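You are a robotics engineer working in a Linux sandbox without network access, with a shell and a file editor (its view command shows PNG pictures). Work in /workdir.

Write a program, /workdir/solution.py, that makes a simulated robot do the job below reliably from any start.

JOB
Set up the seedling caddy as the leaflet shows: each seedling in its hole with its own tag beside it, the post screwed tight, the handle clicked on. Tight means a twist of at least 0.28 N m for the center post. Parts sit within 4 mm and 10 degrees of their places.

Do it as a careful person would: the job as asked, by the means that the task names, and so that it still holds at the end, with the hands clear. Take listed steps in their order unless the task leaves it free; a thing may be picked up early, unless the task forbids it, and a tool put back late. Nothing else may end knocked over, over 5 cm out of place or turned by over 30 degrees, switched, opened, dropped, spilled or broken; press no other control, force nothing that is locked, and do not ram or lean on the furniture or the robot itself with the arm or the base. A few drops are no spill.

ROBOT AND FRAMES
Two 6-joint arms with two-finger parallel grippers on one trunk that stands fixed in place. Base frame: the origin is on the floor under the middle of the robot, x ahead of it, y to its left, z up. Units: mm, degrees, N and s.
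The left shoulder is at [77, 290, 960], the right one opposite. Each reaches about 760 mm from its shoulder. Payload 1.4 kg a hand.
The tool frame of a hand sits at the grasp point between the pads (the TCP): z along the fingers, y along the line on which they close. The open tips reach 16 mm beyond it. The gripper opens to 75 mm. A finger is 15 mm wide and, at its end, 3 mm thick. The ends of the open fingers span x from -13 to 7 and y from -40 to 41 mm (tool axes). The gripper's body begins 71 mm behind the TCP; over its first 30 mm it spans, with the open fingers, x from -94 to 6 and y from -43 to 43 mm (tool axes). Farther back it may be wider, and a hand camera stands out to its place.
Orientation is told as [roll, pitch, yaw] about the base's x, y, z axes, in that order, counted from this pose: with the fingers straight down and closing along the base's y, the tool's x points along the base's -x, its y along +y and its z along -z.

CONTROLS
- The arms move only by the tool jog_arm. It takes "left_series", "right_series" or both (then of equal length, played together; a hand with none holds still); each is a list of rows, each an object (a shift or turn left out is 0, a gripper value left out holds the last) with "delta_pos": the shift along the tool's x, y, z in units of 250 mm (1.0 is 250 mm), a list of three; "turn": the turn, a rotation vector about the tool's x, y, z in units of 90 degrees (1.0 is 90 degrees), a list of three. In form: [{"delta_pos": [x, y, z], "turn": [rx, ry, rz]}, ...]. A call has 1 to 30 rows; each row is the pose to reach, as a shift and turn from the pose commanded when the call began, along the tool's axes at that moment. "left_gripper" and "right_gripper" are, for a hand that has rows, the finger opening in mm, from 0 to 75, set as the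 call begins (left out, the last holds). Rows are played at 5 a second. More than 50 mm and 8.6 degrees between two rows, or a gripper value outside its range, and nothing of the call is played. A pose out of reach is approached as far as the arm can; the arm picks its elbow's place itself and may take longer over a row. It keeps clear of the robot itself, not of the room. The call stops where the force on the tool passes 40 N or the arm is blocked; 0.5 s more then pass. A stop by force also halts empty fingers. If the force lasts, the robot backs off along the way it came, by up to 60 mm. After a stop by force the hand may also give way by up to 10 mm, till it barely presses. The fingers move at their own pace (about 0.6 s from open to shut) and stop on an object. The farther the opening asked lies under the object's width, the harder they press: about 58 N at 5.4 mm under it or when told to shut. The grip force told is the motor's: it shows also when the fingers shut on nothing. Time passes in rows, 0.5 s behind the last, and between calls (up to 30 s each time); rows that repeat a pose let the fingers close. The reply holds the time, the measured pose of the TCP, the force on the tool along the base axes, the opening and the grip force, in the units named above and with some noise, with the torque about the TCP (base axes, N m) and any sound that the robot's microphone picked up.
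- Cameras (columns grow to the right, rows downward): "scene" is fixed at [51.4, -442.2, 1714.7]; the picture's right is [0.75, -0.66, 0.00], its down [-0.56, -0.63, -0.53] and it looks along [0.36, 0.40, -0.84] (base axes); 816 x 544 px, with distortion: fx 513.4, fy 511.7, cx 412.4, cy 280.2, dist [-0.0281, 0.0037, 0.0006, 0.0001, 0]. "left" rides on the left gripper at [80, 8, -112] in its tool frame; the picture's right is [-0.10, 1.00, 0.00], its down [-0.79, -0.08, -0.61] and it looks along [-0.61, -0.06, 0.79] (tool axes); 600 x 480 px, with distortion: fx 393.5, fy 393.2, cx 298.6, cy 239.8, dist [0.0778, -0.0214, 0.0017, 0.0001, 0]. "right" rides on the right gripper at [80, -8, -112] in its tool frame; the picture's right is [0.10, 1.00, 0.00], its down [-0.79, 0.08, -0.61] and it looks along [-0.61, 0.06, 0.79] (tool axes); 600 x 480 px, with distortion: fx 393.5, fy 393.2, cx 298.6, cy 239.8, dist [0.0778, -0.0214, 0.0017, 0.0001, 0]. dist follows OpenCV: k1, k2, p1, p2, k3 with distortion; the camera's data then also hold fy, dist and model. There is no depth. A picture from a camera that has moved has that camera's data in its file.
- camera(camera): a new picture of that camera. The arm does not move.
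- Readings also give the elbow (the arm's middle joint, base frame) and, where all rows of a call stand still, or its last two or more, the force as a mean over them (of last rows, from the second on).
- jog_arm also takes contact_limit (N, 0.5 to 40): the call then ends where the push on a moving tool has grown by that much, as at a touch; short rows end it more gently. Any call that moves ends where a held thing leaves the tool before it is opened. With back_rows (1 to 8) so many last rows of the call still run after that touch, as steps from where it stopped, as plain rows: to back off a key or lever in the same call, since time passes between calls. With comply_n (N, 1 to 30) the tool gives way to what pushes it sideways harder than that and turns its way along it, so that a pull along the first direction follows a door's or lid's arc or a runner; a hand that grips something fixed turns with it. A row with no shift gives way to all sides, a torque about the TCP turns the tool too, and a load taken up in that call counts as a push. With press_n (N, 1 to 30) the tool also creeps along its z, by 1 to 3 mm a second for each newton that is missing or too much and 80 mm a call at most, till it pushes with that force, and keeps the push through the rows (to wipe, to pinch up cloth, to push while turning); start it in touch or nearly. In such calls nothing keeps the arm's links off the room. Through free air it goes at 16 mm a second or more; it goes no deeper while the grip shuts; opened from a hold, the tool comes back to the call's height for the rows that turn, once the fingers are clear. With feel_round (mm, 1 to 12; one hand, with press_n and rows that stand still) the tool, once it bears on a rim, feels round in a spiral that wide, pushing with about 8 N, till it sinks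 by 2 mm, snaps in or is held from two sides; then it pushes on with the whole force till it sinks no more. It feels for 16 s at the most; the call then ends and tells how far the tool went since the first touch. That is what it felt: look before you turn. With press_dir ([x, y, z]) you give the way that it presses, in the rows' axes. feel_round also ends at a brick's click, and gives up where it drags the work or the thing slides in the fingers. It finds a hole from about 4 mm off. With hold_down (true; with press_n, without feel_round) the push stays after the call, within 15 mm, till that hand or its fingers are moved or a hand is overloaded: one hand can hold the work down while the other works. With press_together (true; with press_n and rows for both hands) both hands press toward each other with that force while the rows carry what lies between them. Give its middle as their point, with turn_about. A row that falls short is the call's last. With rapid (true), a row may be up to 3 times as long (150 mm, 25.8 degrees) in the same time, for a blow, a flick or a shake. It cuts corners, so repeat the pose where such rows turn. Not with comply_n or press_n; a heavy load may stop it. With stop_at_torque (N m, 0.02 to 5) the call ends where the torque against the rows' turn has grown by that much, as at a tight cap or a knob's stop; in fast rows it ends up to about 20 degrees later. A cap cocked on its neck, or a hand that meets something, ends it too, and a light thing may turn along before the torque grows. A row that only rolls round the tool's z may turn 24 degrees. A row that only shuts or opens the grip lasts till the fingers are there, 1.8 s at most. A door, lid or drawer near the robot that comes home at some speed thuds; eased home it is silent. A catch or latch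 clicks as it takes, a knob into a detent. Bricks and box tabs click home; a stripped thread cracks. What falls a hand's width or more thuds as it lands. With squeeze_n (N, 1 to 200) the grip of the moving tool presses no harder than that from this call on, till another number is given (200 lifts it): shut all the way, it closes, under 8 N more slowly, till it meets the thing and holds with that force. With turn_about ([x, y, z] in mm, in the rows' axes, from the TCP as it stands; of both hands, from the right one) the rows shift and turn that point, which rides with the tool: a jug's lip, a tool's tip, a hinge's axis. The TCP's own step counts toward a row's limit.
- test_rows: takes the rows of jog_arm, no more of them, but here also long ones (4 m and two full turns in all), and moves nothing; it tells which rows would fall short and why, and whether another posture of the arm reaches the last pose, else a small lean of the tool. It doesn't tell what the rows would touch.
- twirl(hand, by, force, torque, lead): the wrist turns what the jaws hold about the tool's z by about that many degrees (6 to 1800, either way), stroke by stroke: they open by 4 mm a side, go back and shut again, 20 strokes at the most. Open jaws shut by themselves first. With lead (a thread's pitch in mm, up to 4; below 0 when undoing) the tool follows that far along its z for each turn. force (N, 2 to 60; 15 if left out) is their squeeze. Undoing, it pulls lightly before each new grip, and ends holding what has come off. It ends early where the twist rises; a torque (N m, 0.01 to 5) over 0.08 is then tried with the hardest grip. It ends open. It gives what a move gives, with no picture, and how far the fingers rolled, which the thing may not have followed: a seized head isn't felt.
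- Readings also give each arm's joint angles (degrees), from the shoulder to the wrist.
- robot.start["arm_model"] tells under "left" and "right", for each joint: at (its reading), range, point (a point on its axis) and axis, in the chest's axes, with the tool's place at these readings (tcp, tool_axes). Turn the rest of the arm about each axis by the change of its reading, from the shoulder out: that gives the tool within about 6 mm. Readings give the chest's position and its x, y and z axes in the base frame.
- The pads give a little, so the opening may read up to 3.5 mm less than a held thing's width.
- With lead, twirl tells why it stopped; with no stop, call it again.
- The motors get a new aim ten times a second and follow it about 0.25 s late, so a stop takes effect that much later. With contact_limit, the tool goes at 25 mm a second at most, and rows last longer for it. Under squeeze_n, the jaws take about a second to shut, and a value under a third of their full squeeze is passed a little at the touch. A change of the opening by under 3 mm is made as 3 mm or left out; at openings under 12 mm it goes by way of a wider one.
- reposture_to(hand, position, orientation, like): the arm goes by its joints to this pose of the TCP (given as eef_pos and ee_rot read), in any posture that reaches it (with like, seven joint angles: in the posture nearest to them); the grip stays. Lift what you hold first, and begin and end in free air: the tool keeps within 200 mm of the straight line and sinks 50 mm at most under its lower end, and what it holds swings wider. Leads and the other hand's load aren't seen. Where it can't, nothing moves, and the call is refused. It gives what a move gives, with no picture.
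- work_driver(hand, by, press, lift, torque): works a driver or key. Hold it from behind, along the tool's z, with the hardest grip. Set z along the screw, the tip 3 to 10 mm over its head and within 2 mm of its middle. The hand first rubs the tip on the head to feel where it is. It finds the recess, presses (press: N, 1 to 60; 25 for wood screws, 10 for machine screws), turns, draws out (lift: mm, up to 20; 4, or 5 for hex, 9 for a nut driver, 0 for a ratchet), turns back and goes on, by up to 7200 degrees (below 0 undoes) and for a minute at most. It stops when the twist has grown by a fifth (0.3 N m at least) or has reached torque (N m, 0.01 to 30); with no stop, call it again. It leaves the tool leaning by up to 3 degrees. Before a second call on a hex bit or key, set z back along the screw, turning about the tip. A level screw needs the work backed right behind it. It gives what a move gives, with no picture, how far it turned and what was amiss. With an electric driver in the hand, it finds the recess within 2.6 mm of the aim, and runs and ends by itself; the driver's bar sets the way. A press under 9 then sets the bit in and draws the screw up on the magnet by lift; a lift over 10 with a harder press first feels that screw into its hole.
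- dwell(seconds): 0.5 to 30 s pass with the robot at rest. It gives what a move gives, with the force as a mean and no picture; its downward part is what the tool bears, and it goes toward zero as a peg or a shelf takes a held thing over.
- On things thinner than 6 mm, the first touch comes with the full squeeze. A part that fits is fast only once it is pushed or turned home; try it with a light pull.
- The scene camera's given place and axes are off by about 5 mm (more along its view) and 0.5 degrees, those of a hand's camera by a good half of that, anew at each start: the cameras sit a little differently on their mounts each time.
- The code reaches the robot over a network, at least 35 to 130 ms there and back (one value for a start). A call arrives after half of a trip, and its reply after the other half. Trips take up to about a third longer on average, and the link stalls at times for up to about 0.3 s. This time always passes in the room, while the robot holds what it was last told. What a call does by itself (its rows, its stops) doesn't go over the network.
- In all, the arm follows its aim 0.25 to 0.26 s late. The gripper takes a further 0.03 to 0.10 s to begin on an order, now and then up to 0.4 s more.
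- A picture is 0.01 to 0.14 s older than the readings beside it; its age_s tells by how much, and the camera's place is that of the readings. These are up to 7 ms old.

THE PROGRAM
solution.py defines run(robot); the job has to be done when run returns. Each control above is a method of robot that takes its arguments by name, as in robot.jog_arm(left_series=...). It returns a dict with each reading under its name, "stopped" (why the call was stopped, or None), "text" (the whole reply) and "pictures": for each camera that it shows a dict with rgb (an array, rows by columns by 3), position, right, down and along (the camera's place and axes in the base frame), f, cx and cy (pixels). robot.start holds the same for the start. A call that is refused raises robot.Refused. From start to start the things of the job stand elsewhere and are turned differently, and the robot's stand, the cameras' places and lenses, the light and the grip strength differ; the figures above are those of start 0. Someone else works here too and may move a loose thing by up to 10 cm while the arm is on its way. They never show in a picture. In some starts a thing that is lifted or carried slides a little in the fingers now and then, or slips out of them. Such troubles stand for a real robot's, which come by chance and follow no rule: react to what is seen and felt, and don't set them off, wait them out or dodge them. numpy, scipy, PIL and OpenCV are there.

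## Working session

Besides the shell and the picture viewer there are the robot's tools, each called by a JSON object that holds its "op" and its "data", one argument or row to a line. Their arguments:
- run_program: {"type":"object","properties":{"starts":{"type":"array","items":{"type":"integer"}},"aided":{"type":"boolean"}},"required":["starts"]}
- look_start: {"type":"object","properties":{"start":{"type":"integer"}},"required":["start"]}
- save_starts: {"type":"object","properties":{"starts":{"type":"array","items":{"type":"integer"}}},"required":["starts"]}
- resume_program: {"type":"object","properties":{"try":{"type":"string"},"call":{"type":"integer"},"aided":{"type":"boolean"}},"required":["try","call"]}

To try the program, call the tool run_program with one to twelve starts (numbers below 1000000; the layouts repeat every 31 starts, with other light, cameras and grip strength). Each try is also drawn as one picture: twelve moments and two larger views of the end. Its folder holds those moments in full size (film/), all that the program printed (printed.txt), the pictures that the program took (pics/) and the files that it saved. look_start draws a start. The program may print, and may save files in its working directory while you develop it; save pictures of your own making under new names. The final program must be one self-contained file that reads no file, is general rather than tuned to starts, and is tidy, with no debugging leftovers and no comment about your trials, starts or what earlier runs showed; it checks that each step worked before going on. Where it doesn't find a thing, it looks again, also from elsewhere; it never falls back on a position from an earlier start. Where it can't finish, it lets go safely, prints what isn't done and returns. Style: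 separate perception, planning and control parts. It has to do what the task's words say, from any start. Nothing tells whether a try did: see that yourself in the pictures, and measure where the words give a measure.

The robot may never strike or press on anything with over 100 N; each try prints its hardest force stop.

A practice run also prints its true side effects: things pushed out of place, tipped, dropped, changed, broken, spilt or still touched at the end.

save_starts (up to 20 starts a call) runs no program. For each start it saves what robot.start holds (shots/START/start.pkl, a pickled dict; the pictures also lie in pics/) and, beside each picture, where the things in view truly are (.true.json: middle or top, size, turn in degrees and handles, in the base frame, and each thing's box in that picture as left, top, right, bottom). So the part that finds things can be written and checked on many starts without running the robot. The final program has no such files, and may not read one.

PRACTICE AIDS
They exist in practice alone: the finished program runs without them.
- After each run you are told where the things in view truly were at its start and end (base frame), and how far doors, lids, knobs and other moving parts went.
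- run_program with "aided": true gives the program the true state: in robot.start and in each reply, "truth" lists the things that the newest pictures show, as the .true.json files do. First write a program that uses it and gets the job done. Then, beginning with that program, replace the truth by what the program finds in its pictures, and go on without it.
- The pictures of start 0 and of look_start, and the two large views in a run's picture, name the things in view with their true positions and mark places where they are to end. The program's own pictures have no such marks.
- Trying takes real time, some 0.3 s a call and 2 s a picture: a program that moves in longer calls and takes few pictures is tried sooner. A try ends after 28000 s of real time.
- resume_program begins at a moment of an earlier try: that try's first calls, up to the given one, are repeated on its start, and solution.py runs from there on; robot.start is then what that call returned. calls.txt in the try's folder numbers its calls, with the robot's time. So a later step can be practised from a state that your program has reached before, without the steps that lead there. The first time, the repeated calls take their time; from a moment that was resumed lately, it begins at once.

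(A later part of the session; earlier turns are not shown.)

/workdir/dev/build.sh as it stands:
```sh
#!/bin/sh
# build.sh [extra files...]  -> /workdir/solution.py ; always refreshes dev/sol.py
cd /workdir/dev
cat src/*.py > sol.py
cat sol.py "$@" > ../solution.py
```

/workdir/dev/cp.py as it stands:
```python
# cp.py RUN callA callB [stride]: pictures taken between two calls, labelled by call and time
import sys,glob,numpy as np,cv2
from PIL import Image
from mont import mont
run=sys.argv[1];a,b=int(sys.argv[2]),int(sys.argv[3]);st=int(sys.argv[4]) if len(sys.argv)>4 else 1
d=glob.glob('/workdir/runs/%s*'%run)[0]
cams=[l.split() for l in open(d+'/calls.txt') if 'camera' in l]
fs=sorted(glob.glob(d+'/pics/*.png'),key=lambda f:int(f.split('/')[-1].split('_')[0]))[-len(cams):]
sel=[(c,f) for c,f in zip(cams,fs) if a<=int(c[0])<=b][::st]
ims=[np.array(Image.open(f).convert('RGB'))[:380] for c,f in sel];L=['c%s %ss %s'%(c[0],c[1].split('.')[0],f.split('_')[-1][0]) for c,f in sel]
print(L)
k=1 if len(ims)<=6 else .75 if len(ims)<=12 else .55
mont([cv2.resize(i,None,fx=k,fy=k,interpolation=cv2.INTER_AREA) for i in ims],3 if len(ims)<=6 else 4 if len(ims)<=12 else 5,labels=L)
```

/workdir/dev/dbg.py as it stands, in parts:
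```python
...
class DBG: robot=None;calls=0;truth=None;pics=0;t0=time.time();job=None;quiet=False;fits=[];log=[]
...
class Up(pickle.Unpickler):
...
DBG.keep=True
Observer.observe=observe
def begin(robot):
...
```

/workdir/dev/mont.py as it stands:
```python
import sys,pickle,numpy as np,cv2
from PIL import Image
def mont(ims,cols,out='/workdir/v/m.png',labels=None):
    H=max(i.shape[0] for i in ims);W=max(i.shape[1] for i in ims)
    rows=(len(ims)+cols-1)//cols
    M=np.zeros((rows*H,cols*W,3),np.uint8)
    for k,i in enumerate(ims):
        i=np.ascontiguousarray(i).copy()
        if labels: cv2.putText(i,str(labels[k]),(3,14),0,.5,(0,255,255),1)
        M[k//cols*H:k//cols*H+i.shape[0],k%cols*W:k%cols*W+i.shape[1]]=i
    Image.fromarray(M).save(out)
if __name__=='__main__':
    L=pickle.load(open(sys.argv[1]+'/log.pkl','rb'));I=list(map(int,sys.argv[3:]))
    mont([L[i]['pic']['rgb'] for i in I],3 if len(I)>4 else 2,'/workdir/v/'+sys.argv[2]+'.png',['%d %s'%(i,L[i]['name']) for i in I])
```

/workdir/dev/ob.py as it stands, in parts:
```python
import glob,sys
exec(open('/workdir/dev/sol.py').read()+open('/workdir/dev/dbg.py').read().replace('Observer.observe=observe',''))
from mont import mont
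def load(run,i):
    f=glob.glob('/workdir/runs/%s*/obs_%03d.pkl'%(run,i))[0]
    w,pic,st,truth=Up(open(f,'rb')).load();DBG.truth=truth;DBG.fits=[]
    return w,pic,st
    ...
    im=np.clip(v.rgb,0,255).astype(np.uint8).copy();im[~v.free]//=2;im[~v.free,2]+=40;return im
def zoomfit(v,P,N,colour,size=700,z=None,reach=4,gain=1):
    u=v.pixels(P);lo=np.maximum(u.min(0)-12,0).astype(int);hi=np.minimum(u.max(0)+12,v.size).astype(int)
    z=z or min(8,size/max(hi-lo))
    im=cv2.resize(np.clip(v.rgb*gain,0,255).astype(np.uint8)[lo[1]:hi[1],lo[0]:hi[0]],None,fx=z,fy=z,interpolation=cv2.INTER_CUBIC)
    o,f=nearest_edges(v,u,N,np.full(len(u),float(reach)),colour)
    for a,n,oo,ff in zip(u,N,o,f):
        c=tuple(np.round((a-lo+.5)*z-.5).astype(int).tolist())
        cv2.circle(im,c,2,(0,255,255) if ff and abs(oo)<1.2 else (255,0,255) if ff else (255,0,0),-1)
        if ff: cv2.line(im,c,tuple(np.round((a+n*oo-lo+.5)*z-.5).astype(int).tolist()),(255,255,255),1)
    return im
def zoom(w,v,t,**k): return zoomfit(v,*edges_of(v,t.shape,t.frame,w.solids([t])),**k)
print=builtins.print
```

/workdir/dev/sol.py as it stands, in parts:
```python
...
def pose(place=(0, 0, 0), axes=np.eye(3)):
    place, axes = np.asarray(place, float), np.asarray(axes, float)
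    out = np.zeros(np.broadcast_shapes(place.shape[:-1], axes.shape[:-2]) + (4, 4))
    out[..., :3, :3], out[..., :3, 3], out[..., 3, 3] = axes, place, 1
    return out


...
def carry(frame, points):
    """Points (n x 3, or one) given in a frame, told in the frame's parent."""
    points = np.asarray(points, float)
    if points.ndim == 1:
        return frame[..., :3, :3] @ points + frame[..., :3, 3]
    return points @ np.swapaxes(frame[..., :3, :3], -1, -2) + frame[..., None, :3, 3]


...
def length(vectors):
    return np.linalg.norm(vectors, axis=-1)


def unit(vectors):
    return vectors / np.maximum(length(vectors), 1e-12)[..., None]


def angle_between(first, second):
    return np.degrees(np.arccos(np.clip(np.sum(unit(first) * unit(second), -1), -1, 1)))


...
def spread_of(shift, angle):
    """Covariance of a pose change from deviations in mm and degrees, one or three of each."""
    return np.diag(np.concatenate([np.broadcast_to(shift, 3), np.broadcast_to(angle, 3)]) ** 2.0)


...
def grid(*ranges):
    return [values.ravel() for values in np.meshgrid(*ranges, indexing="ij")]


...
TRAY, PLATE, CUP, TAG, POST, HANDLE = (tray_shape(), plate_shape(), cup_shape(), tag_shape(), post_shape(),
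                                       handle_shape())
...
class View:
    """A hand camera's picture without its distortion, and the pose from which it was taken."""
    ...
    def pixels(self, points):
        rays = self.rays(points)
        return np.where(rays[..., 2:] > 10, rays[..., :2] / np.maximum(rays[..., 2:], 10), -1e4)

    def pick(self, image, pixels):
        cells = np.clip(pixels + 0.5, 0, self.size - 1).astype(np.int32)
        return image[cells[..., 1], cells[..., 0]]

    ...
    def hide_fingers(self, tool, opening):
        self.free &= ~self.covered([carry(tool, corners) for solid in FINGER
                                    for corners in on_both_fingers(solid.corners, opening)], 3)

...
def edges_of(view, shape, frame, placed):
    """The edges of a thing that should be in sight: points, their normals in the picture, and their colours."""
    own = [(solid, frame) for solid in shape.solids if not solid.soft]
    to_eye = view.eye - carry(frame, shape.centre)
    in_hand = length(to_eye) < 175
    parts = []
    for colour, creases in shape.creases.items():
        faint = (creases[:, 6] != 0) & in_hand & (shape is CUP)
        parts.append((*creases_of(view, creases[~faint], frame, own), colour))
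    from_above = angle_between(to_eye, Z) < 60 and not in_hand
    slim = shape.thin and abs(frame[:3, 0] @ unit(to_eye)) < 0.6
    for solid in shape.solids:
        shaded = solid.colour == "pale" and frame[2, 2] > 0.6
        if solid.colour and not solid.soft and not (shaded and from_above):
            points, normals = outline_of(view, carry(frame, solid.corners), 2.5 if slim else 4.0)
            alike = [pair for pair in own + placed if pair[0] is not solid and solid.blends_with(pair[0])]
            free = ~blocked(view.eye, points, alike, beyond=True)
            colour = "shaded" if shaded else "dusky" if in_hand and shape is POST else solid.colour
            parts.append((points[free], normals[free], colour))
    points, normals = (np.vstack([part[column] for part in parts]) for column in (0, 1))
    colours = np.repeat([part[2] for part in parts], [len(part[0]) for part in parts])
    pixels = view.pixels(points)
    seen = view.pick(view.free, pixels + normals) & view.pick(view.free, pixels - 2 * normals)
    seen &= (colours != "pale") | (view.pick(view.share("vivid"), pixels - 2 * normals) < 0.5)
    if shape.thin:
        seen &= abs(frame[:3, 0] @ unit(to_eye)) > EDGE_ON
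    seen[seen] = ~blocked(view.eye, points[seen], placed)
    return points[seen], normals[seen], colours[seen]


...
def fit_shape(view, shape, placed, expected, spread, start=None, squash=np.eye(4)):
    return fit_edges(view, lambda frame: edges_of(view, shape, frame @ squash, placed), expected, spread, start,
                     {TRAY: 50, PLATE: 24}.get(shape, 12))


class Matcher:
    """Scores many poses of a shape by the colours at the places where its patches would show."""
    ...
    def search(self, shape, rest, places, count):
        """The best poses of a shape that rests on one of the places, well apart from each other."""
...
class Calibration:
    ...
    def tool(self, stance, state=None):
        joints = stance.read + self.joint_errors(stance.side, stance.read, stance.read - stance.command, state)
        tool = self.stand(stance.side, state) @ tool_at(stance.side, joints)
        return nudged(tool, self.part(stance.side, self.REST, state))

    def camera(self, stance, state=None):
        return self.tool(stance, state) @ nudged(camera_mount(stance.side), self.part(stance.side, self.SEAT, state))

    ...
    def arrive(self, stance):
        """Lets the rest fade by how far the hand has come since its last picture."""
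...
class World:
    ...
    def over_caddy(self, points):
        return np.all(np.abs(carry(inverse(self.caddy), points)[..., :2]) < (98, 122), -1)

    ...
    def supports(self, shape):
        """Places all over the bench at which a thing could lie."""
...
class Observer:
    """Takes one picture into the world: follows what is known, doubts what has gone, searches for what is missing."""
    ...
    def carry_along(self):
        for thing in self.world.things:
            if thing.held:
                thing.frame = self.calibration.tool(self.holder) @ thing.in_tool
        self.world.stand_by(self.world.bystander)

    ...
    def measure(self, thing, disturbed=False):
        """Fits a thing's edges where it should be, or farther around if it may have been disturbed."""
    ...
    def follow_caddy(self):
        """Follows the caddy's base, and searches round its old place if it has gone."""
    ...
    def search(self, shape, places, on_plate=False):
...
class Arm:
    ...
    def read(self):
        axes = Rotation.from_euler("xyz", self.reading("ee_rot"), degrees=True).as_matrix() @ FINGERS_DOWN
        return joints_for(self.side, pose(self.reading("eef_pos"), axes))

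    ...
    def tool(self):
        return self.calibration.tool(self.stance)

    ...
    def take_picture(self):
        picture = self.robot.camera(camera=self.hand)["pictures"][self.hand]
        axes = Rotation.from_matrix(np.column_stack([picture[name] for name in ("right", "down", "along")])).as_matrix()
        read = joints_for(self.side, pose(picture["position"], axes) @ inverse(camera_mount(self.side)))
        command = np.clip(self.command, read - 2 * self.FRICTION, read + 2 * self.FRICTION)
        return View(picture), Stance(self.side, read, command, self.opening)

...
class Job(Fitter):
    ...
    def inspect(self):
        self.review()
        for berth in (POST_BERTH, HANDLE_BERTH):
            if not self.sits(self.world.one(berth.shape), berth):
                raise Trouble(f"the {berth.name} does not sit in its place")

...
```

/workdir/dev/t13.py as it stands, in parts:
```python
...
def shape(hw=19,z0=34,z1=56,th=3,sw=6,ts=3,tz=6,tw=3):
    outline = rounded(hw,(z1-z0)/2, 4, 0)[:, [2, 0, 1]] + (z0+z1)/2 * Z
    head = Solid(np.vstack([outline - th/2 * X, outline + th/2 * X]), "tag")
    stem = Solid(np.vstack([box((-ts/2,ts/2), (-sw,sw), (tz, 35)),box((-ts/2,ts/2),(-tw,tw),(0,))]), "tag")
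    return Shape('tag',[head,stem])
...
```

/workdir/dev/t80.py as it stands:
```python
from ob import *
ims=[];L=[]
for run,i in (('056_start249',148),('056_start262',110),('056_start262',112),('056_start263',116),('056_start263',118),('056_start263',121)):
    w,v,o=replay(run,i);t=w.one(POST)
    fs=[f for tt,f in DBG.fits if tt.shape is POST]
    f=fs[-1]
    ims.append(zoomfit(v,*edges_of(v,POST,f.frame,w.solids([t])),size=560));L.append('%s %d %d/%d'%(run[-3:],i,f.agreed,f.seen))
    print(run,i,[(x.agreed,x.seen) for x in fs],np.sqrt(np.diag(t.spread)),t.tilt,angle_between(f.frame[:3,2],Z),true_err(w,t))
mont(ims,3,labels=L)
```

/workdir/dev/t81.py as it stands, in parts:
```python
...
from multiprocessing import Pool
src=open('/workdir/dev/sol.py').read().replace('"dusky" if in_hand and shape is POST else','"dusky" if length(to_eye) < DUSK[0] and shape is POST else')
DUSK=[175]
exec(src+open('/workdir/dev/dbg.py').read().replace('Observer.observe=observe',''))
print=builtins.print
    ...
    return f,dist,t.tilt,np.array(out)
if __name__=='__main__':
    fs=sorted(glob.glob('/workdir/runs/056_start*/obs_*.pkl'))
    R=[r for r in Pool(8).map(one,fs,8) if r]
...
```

View /workdir/v/m.png

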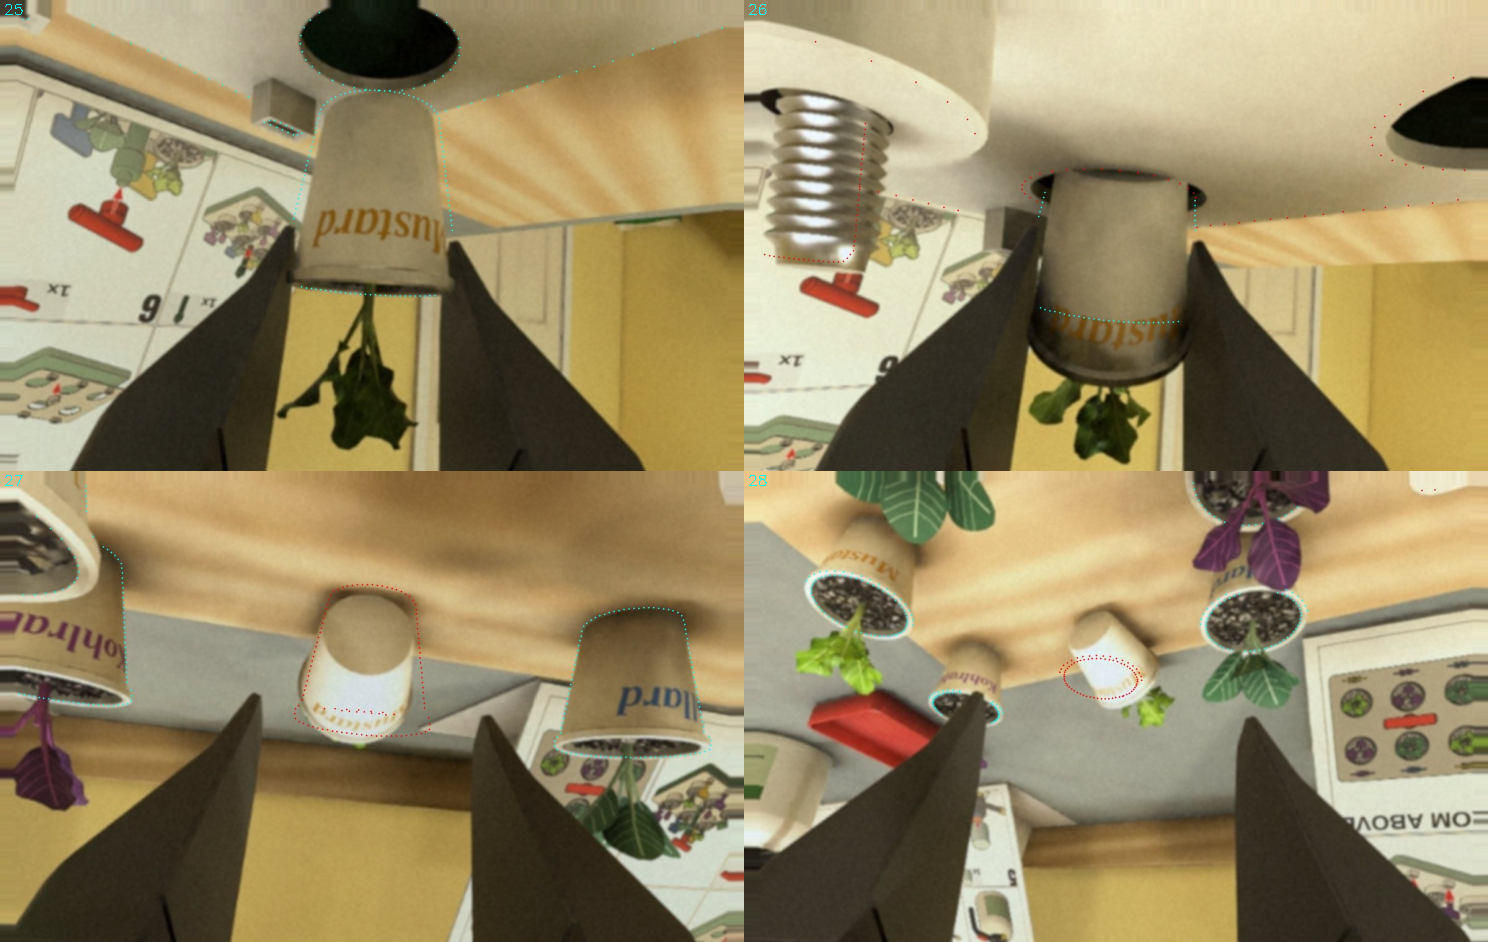

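```bash
cd /workdir/dev; wc -l ../runs/055_start250/calls.txt; grep "camera\|repost\|dwell" ../runs/055_start250/calls.txt | awk '{printf "%s%s(%d) ",$1,substr($4,1,1),$2}' | cut -c1-2600; echo; python3 cp.py 055_start250 215 340 2
```

```text
841 ../runs/055_start250/calls.txt
1r(0) 3r(5) 6c(12) 8c(14) 10c(17) 12c(21) 14c(23) 16c(26) 18c(29) 20c(33) 22c(36) 25c(43) 27c(46) 29c(51) 31c(58) 33c(61) 35c(64) 37c(67) 39c(69) 41c(75) 44c(80) 50c(91) 52c(95) 63c(117) 65c(119) 80c(152) 84c(165) 91c(179) 98c(198) 109c(220) 112c(228) 118c(240) 120c(247) 131c(268) 133c(274) 141c(291) 143c(296) 154c(317) 156c(323) 163c(337) 165c(343) 173c(356) 175c(360) 183c(377) 185c(383) 194c(399) 196c(404) 201c(413) 203c(418) 213c(438) 219c(455) 227c(472) 229c(478) 232c(485) 237c(496) 243c(506) 244c(506) 249c(522) 255c(533) 257c(538) 260c(545) 265c(556) 268c(560) 274c(569) 275c(570) 279c(586) 284c(594) 286c(599) 289c(606) 294c(617) 297c(622) 303c(631) 304c(631) 308c(646) 313c(654) 315c(658) 318c(665) 323c(676) 329c(685) 330c(686) 335c(705) 343c(723) 345c(727) 348c(734) 353c(746) 356c(750) 362c(759) 363c(760) 367c(773) 373c(784) 375c(788) 378c(795) 383c(807) 389c(816) 390c(817) 393c(825) 400c(840) 402c(843) 405c(850) 410c(862) 416c(872) 417c(872) 421c(881) 423c(884) 425c(887) 427c(891) 431c(904) 438c(918) 440c(925) 443c(932) 448c(944) 451c(948) 457c(957) 458c(958) 461c(970) 464c(977) 481c(1011) 497c(1042) 515c(1080) 530c(1108) 545c(1136) 560c(1165) 575c(1193) 590c(1221) 605c(1250) 621c(1280) 631c(1295) 633c(1299) 648c(1333) 651c(1342) 659c(1360) 661c(1362) 667c(1372) 670c(1380) 675c(1388) 677c(1394) 680c(1402) 686c(1415) 692c(1425) 693c(1426) 697c(1440) 707c(1464) 710c(1468) 712c(1471) 714c(1477) 716c(1479) 718c(1482) 720c(1485) 722c(1489) 728c(1498) 730c(1502) 732c(1507) 734c(1511) 736c(1514) 742c(1524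) 744c(1528) 746c(1533) 748c(1536) 750c(1539) 752c(1543) 758c(1552) 760c(1556) 762c(1561) 764c(1564) 766c(1567) 772c(1576) 774c(1580) 776c(1585) 778c(1588) 784c(1597) 786c(1601) 788c(1606) 790c(1608) 793c(1615) 799c(1627) 801c(1629) 804c(1636) 809c(1647) 812c(1652) 815c(1656) 817c(1658) 819c(1661) 825c(1670) 826c(1670) 830c(1681) 832c(1685) 834c(1690) 836c(1693) 838c(1696) 840c(1700) 

['c219 455s l', 'c229 478s l', 'c237 496s r', 'c244 506s r', 'c255 533s r', 'c260 545s l', 'c268 560s l', 'c275 570s l', 'c284 594s l', 'c289 606s r', 'c297 622s r', 'c304 631s r', 'c313 654s r', 'c318 665s l', 'c329 685s r', 'c335 705s l']
```

View /workdir/v/m.png

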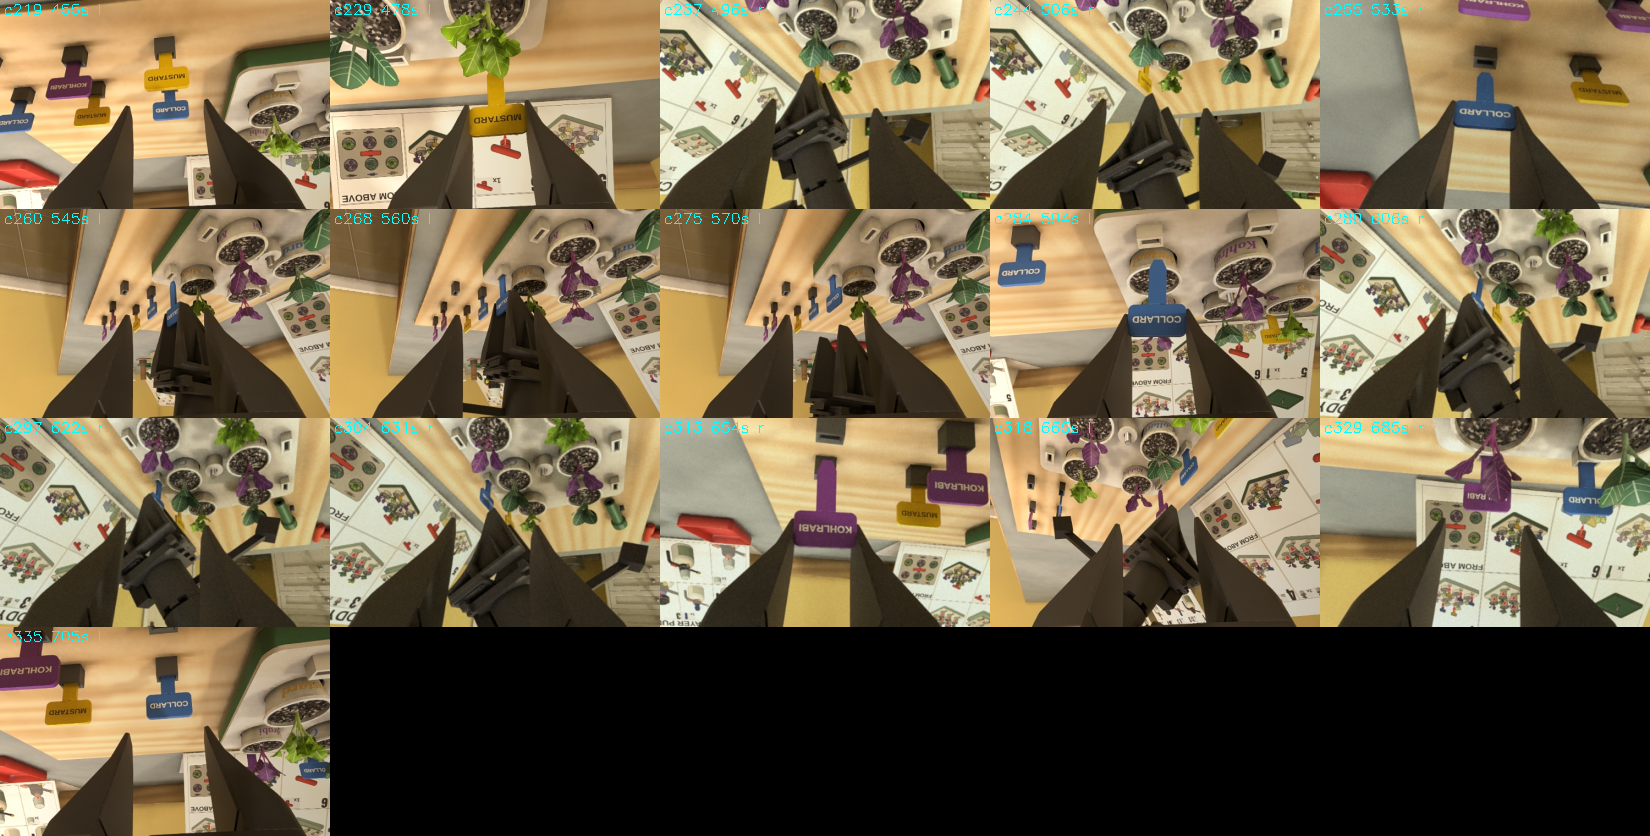

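```bash
cd /workdir/dev; python3 cp.py 055_start250 710 840 3
```

```text
['c710 1468s l', 'c716 1479s l', 'c722 1489s l', 'c732 1507s l', 'c742 1524s l', 'c748 1536s l', 'c758 1552s l', 'c764 1564s l', 'c774 1580s l', 'c784 1597s l', 'c790 1608s l', 'c801 1629s l', 'c812 1652s r', 'c819 1661s r', 'c830 1681s l', 'c836 1693s l']
```

View /workdir/v/m.png

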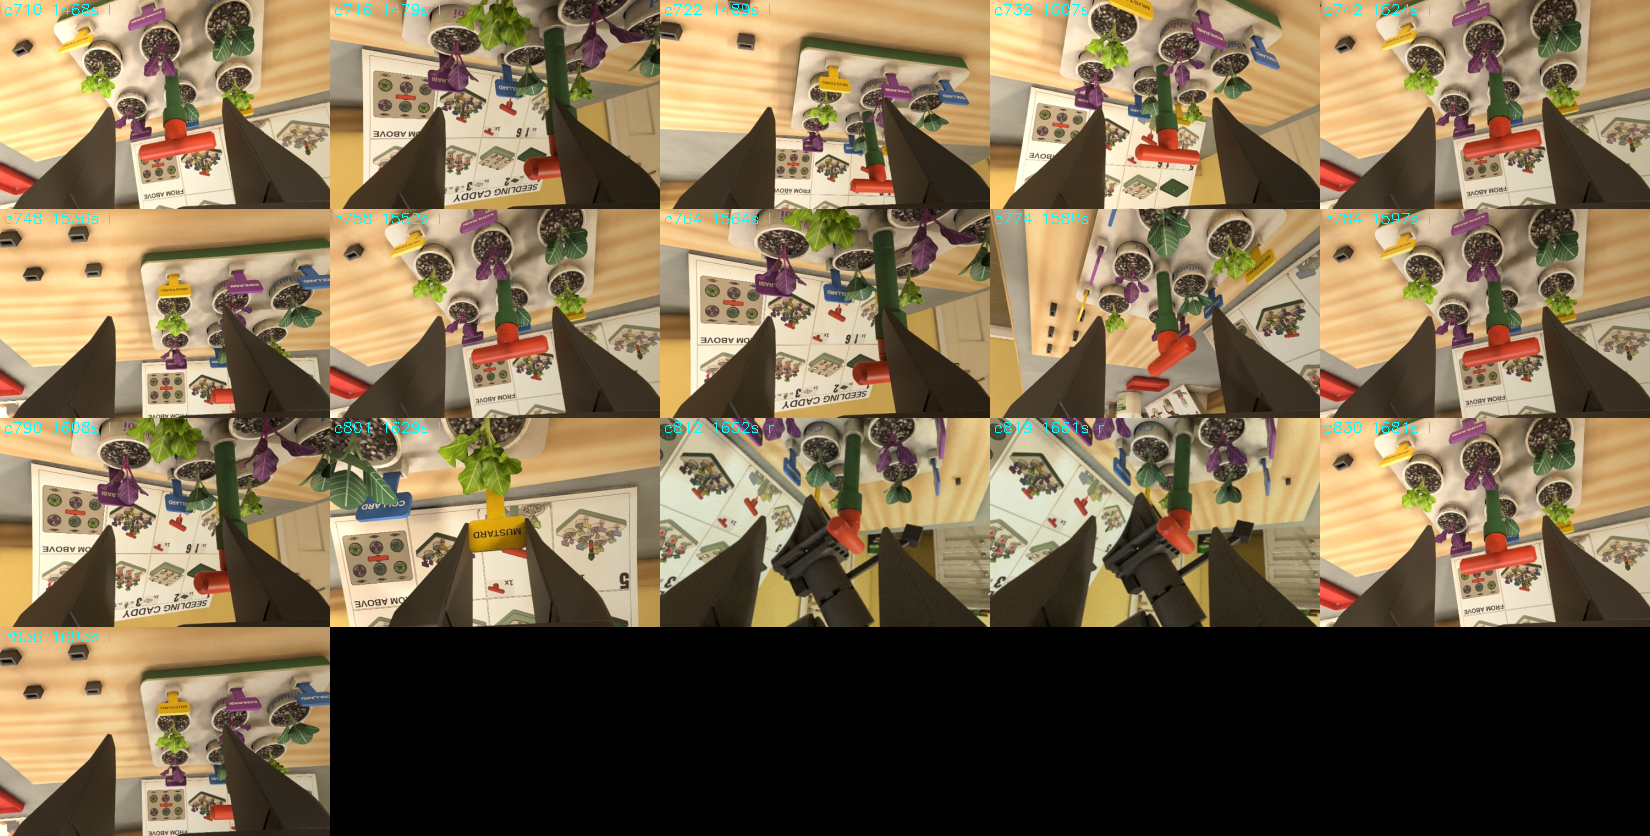

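```bash
cd /workdir/dev; python3 cp.py 055_start258 478 552
```

```text
['c478 997s r', 'c480 1002s r', 'c484 1013s l', 'c490 1023s l', 'c492 1028s l', 'c494 1034s l', 'c496 1038s l', 'c500 1051s l', 'c506 1065s l', 'c508 1070s l', 'c510 1076s l', 'c512 1080s l', 'c515 1085s l', 'c521 1096s l', 'c523 1101s l', 'c526 1106s l', 'c532 1118s l', 'c534 1123s l', 'c537 1132s l', 'c543 1140s l', 'c545 1146s l', 'c547 1152s l', 'c550 1160s l']
```

View /workdir/v/m.png

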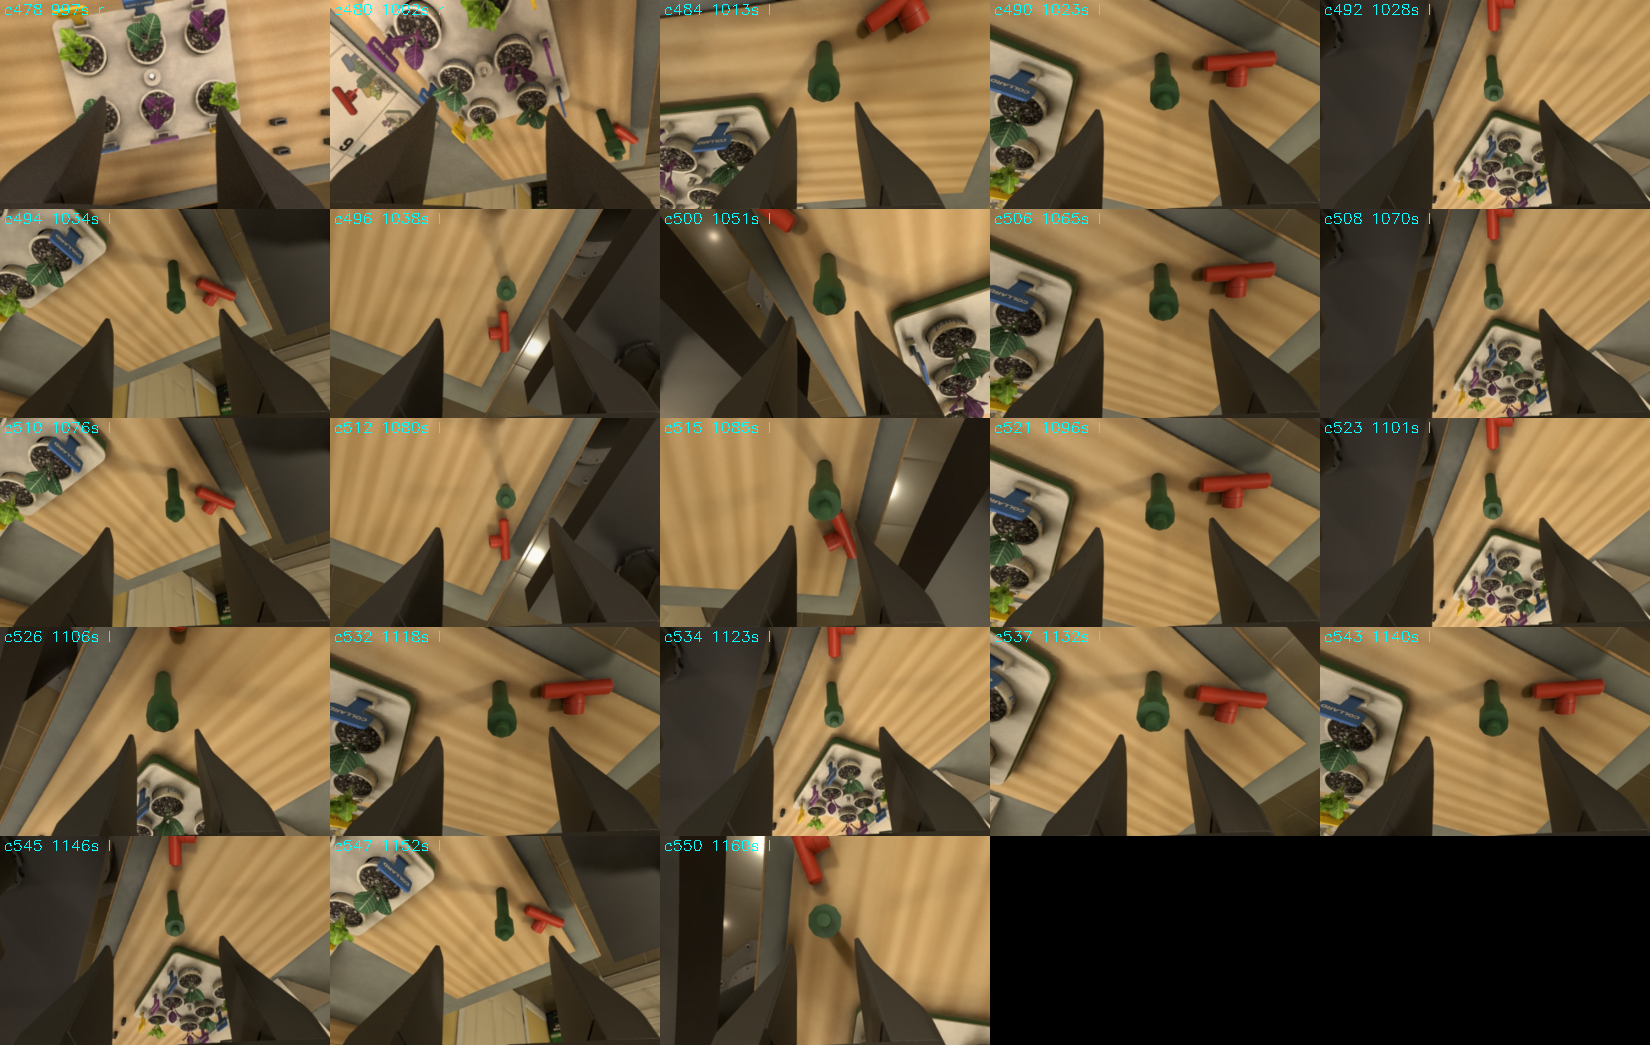

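```bash
cd /workdir/dev; cat > t82.py <<'E'
import sys,glob,json
from PIL import Image
from mont import mont
src=open('/workdir/dev/sol.py').read().replace('"dusky" if in_hand and shape is POST else','"dusky" if length(to_eye) < DUSK[0] and shape is POST else')
DUSK=[175]
exec(src)
exec(open('/workdir/dev/ob.py').read().split('def zoomfit')[1].join(['def zoomfit','']).split('def zoom(')[0])
d='/workdir/runs/055_start258'
cams=[l.split() for l in open(d+'/calls.txt') if 'camera' in l]
fs=sorted(glob.glob(d+'/pics/*.png'),key=lambda f:int(f.split('/')[-1].split('_')[0]))[-len(cams):]
ims=[];L=[]
for c,f in zip(cams,fs):
    if int(c[0]) not in (484,490,492,494,496,500,515,526,537,550): continue
    p=json.load(open(f[:-4]+'.json'));p['rgb']=np.array(Image.open(f).convert('RGB'))
    v=View(p);v.frame=pose(p['position'],np.column_stack([p[n] for n in ('right','down','along')]))
    x,y=grid(np.arange(200,500,4),np.arange(150,450,4));places=np.column_stack([x,y,0*x+750])
    rest=[r for r in POST.rests if r.tilt==0][0]
    fr,sc=Matcher(v).search(POST,rest,places,1)[0]
    out=[]
    for dd in (175,1000):
        DUSK[0]=dd
        fit=fit_shape(v,POST,[],fr,spread_of(8,4));fit=fit_shape(v,POST,[],fit.frame,spread_of(3,3));out.append((fit.agreed,fit.seen))
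        if dd==175 and int(c[0]) in (484,490,500): ims.append(zoomfit(v,*edges_of(v,POST,fit.frame,[]),size=480));L.append('%s green'%c[0])
        if dd>175 and int(c[0]) in (484,490,500): ims.append(zoomfit(v,*edges_of(v,POST,fit.frame,[]),size=480));L.append('%s dusky'%c[0])
    to=v.eye-carry(fit.frame,POST.centre)
    print(c[0],'%.2f'%sc,'dist %.0f'%length(to),'end-on %.2f'%(unit(to)@fit.frame[:3,2]),out,v.pick(v.rgb,v.pixels(carry(fit.frame,np.array([[0,0,30.],[0,0,85]])))).round().tolist())
mont(ims,6,labels=L)
E
python3 t82.py
```

```text
484 0.71 dist 217 end-on 0.92 [(32, 67), (67, 67)] [[52.0, 65.0, 32.0], [35.0, 56.0, 27.0]]
490 0.67 dist 233 end-on 0.91 [(32, 61), (63, 63)] [[47.0, 56.0, 26.0], [31.0, 49.0, 22.0]]
492 0.80 dist 340 end-on 0.85 [(32, 50), (49, 49)] [[45.0, 59.0, 27.0], [46.0, 62.0, 39.0]]
494 0.80 dist 336 end-on 0.78 [(35, 54), (57, 57)] [[32.0, 39.0, 16.0], [40.0, 60.0, 32.0]]
496 0.74 dist 341 end-on 1.00 [(28, 28), (28, 28)] [[46.0, 66.0, 34.0], [70.0, 92.0, 58.0]]
500 0.59 dist 213 end-on 0.92 [(38, 68), (70, 70)] [[56.0, 61.0, 28.0], [26.0, 40.0, 16.0]]
515 0.53 dist 213 end-on 0.93 [(36, 66), (69, 69)] [[54.0, 60.0, 30.0], [33.0, 50.0, 25.0]]
526 0.71 dist 216 end-on 0.92 [(37, 67), (67, 67)] [[46.0, 60.0, 29.0], [29.0, 49.0, 22.0]]
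537 0.56 dist 215 end-on 0.93 [(36, 67), (69, 69)] [[55.0, 62.0, 31.0], [35.0, 56.0, 27.0]]
550 0.52 dist 218 end-on 1.00 [(48, 48), (48, 48)] [[65.0, 85.0, 54.0], [68.0, 88.0, 56.0]]
```

View /workdir/v/m.png

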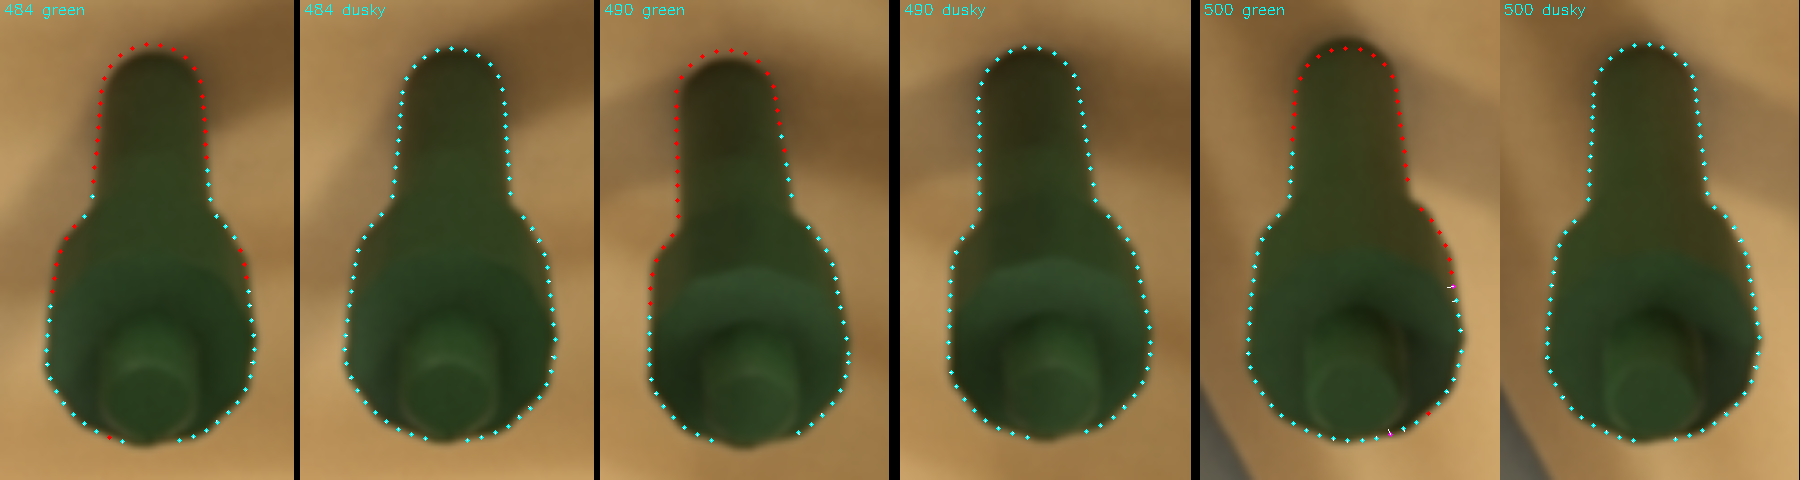

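```bash
cd /workdir/dev; cat > /tmp/e20.py <<'E'
from ed import *
import inspect
print(inspect.signature(sub))
E
PYTHONPATH=. python3 /tmp/e20.py
python3 - <<'E'
f='/workdir/dev/src/40_perception.py';s=open(f).read()
a='''    slim = shape.thin and abs(frame[:3, 0] @ unit(to_eye)) < 0.6
'''
b=a+'''    # Seen along its length the post mirrors the bench, and in the hand it is shaded: it is more dark than green.
    dusky = shape is POST and (in_hand or abs(frame[:3, 2] @ unit(to_eye)) > 0.75)
'''
assert s.count(a)==1;s=s.replace(a,b)
a='"dusky" if in_hand and shape is POST else'
assert s.count(a)==1;s=s.replace(a,'"dusky" if dusky else')
open(f,'w').write(s)
E
./build.sh; diff clean_v11.py sol.py
cat > t83.py <<'E'
import sys,glob,re
from multiprocessing import Pool
src=open('/workdir/dev/sol.py').read().replace('unit(to_eye)) > 0.75)','unit(to_eye)) > DUSK[0])')
DUSK=[2]
exec(src+open('/workdir/dev/dbg.py').read().replace('Observer.observe=observe',''))
print=builtins.print
def one(f):
    out=[]
    for d in (2,0.75):
        DUSK[0]=d
        w,pic,st,truth=Up(open(f,'rb')).load();DBG.truth=truth;DBG.fits=[]
        t=w.one(POST)
        if t is None or t.held or t.doubted or any(x.held for x in w.things) or w.bystander: return None
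        v=View(pic);o=Observer(w,v,st)
        o.calibration.arrive(st);v.frame=o.calibration.camera(st);o.carry_along();v.hide_fingers(o.calibration.tool(st),st.opening);o.follow_caddy()
        fit=o.measure(t);mid=t.middle;on=w.over_caddy(mid)
        w.things.remove(t)
        places=w.supports(POST);places=places[angle_between(v.eye-places,Z)<o.GRAZING];op=w.over_caddy(places)&w.covered
        o.search(POST,places[~op]);o.search(POST,places[op],on_plate=True)
        n=w.one(POST)
        out.append((fit.seen,fit.quality,-1 if n is None else length(n.middle-mid),on))
    return f,np.array(out,float)
if __name__=='__main__':
    fs=sorted(glob.glob('/workdir/runs/056_start*/obs_*.pkl'))[::2]
    R=[r for r in Pool(2).map(one,fs,8) if r];A=np.array([r[1] for r in R]);print(len(R))
    for k in range(2):
        a=A[:,k];s=a[:,0]>=20
        print(k,'in view',s.sum(),'q<=.6',(a[s,1]<=.6).sum(),'q<.45',(a[s,1]<.45).sum(),'| search right',((a[:,2]>=0)&(a[:,2]<25)).sum(),'wrong',[(R[i][0][-20:-4],int(a[i,2]),int(a[i,3])) for i in np.flatnonzero(a[:,2]>=25)])
E
time OMP_NUM_THREADS=1 OPENBLAS_NUM_THREADS=1 timeout 560 python3 t83.py
```

```text
(f, a, b)
703a704,705
>     # Seen along its length the post mirrors the bench, and in the hand it is shaded: it is more dark than green.
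>     dusky = shape is POST and (in_hand or abs(frame[:3, 2] @ unit(to_eye)) > 0.75)
710c712
<             colour = "shaded" if shaded else "dusky" if in_hand and shape is POST else solid.colour
---
>             colour = "shaded" if shaded else "dusky" if dusky else solid.colour
429
0 in view 157 q<=.6 8 q<.45 1 | search right 28 wrong [('start266/obs_018', 38, 0)]
1 in view 158 q<=.6 8 q<.45 1 | search right 34 wrong [('start266/obs_018', 38, 0)]
real	1m47.383s
user	3m14.626s
sys	0m11.704s
```

```bash
cd /workdir/dev; python3 t80.py | cut -c1-60; timeout 500 python3 mock.py 0 7 2>&1 | tail -5 | cut -c1-200; ./build.sh; cp sol.py clean_v12.py; rm -rf src_v12; cp -r src src_v12; cmp ../solution.py clean_v12.py && echo CLEAN; awk 'length>120' ../solution.py | wc -l
```

```text
056_start249 148 [(61, 62)] [1.76 1.87 1.59 1.88 2.36 1.5 ] 
056_start262 110 [(60, 63)] [1.76 1.91 1.6  1.84 2.36 1.5 ] 
056_start262 112 [(44, 51)] [1.79 1.95 1.57 1.91 2.53 1.51] 
056_start263 116 [(64, 64)] [1.74 1.9  1.59 1.83 2.37 1.5 ] 
056_start263 118 [(50, 51)] [1.76 1.95 1.56 1.89 2.52 1.52] 
056_start263 121 [(70, 72)] [1.74 1.78 1.6  1.95 2.61 1.51] 
0 324 8s (324,-120,30) (294,120,30) (385,-119,37) (385,119,37) (324,-119,30) (324,119,30) (294,120,30) (354,-89,29) (264,-104,30) The caddy is set up.
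7 363 15s (294,120,30) (294,120,30) (385,-119,37) (385,119,37) (355,119,37) (324,120,30) (294,120,30) (295,-134,37) (352,-104,15) The caddy is set up.
CLEAN
0
```

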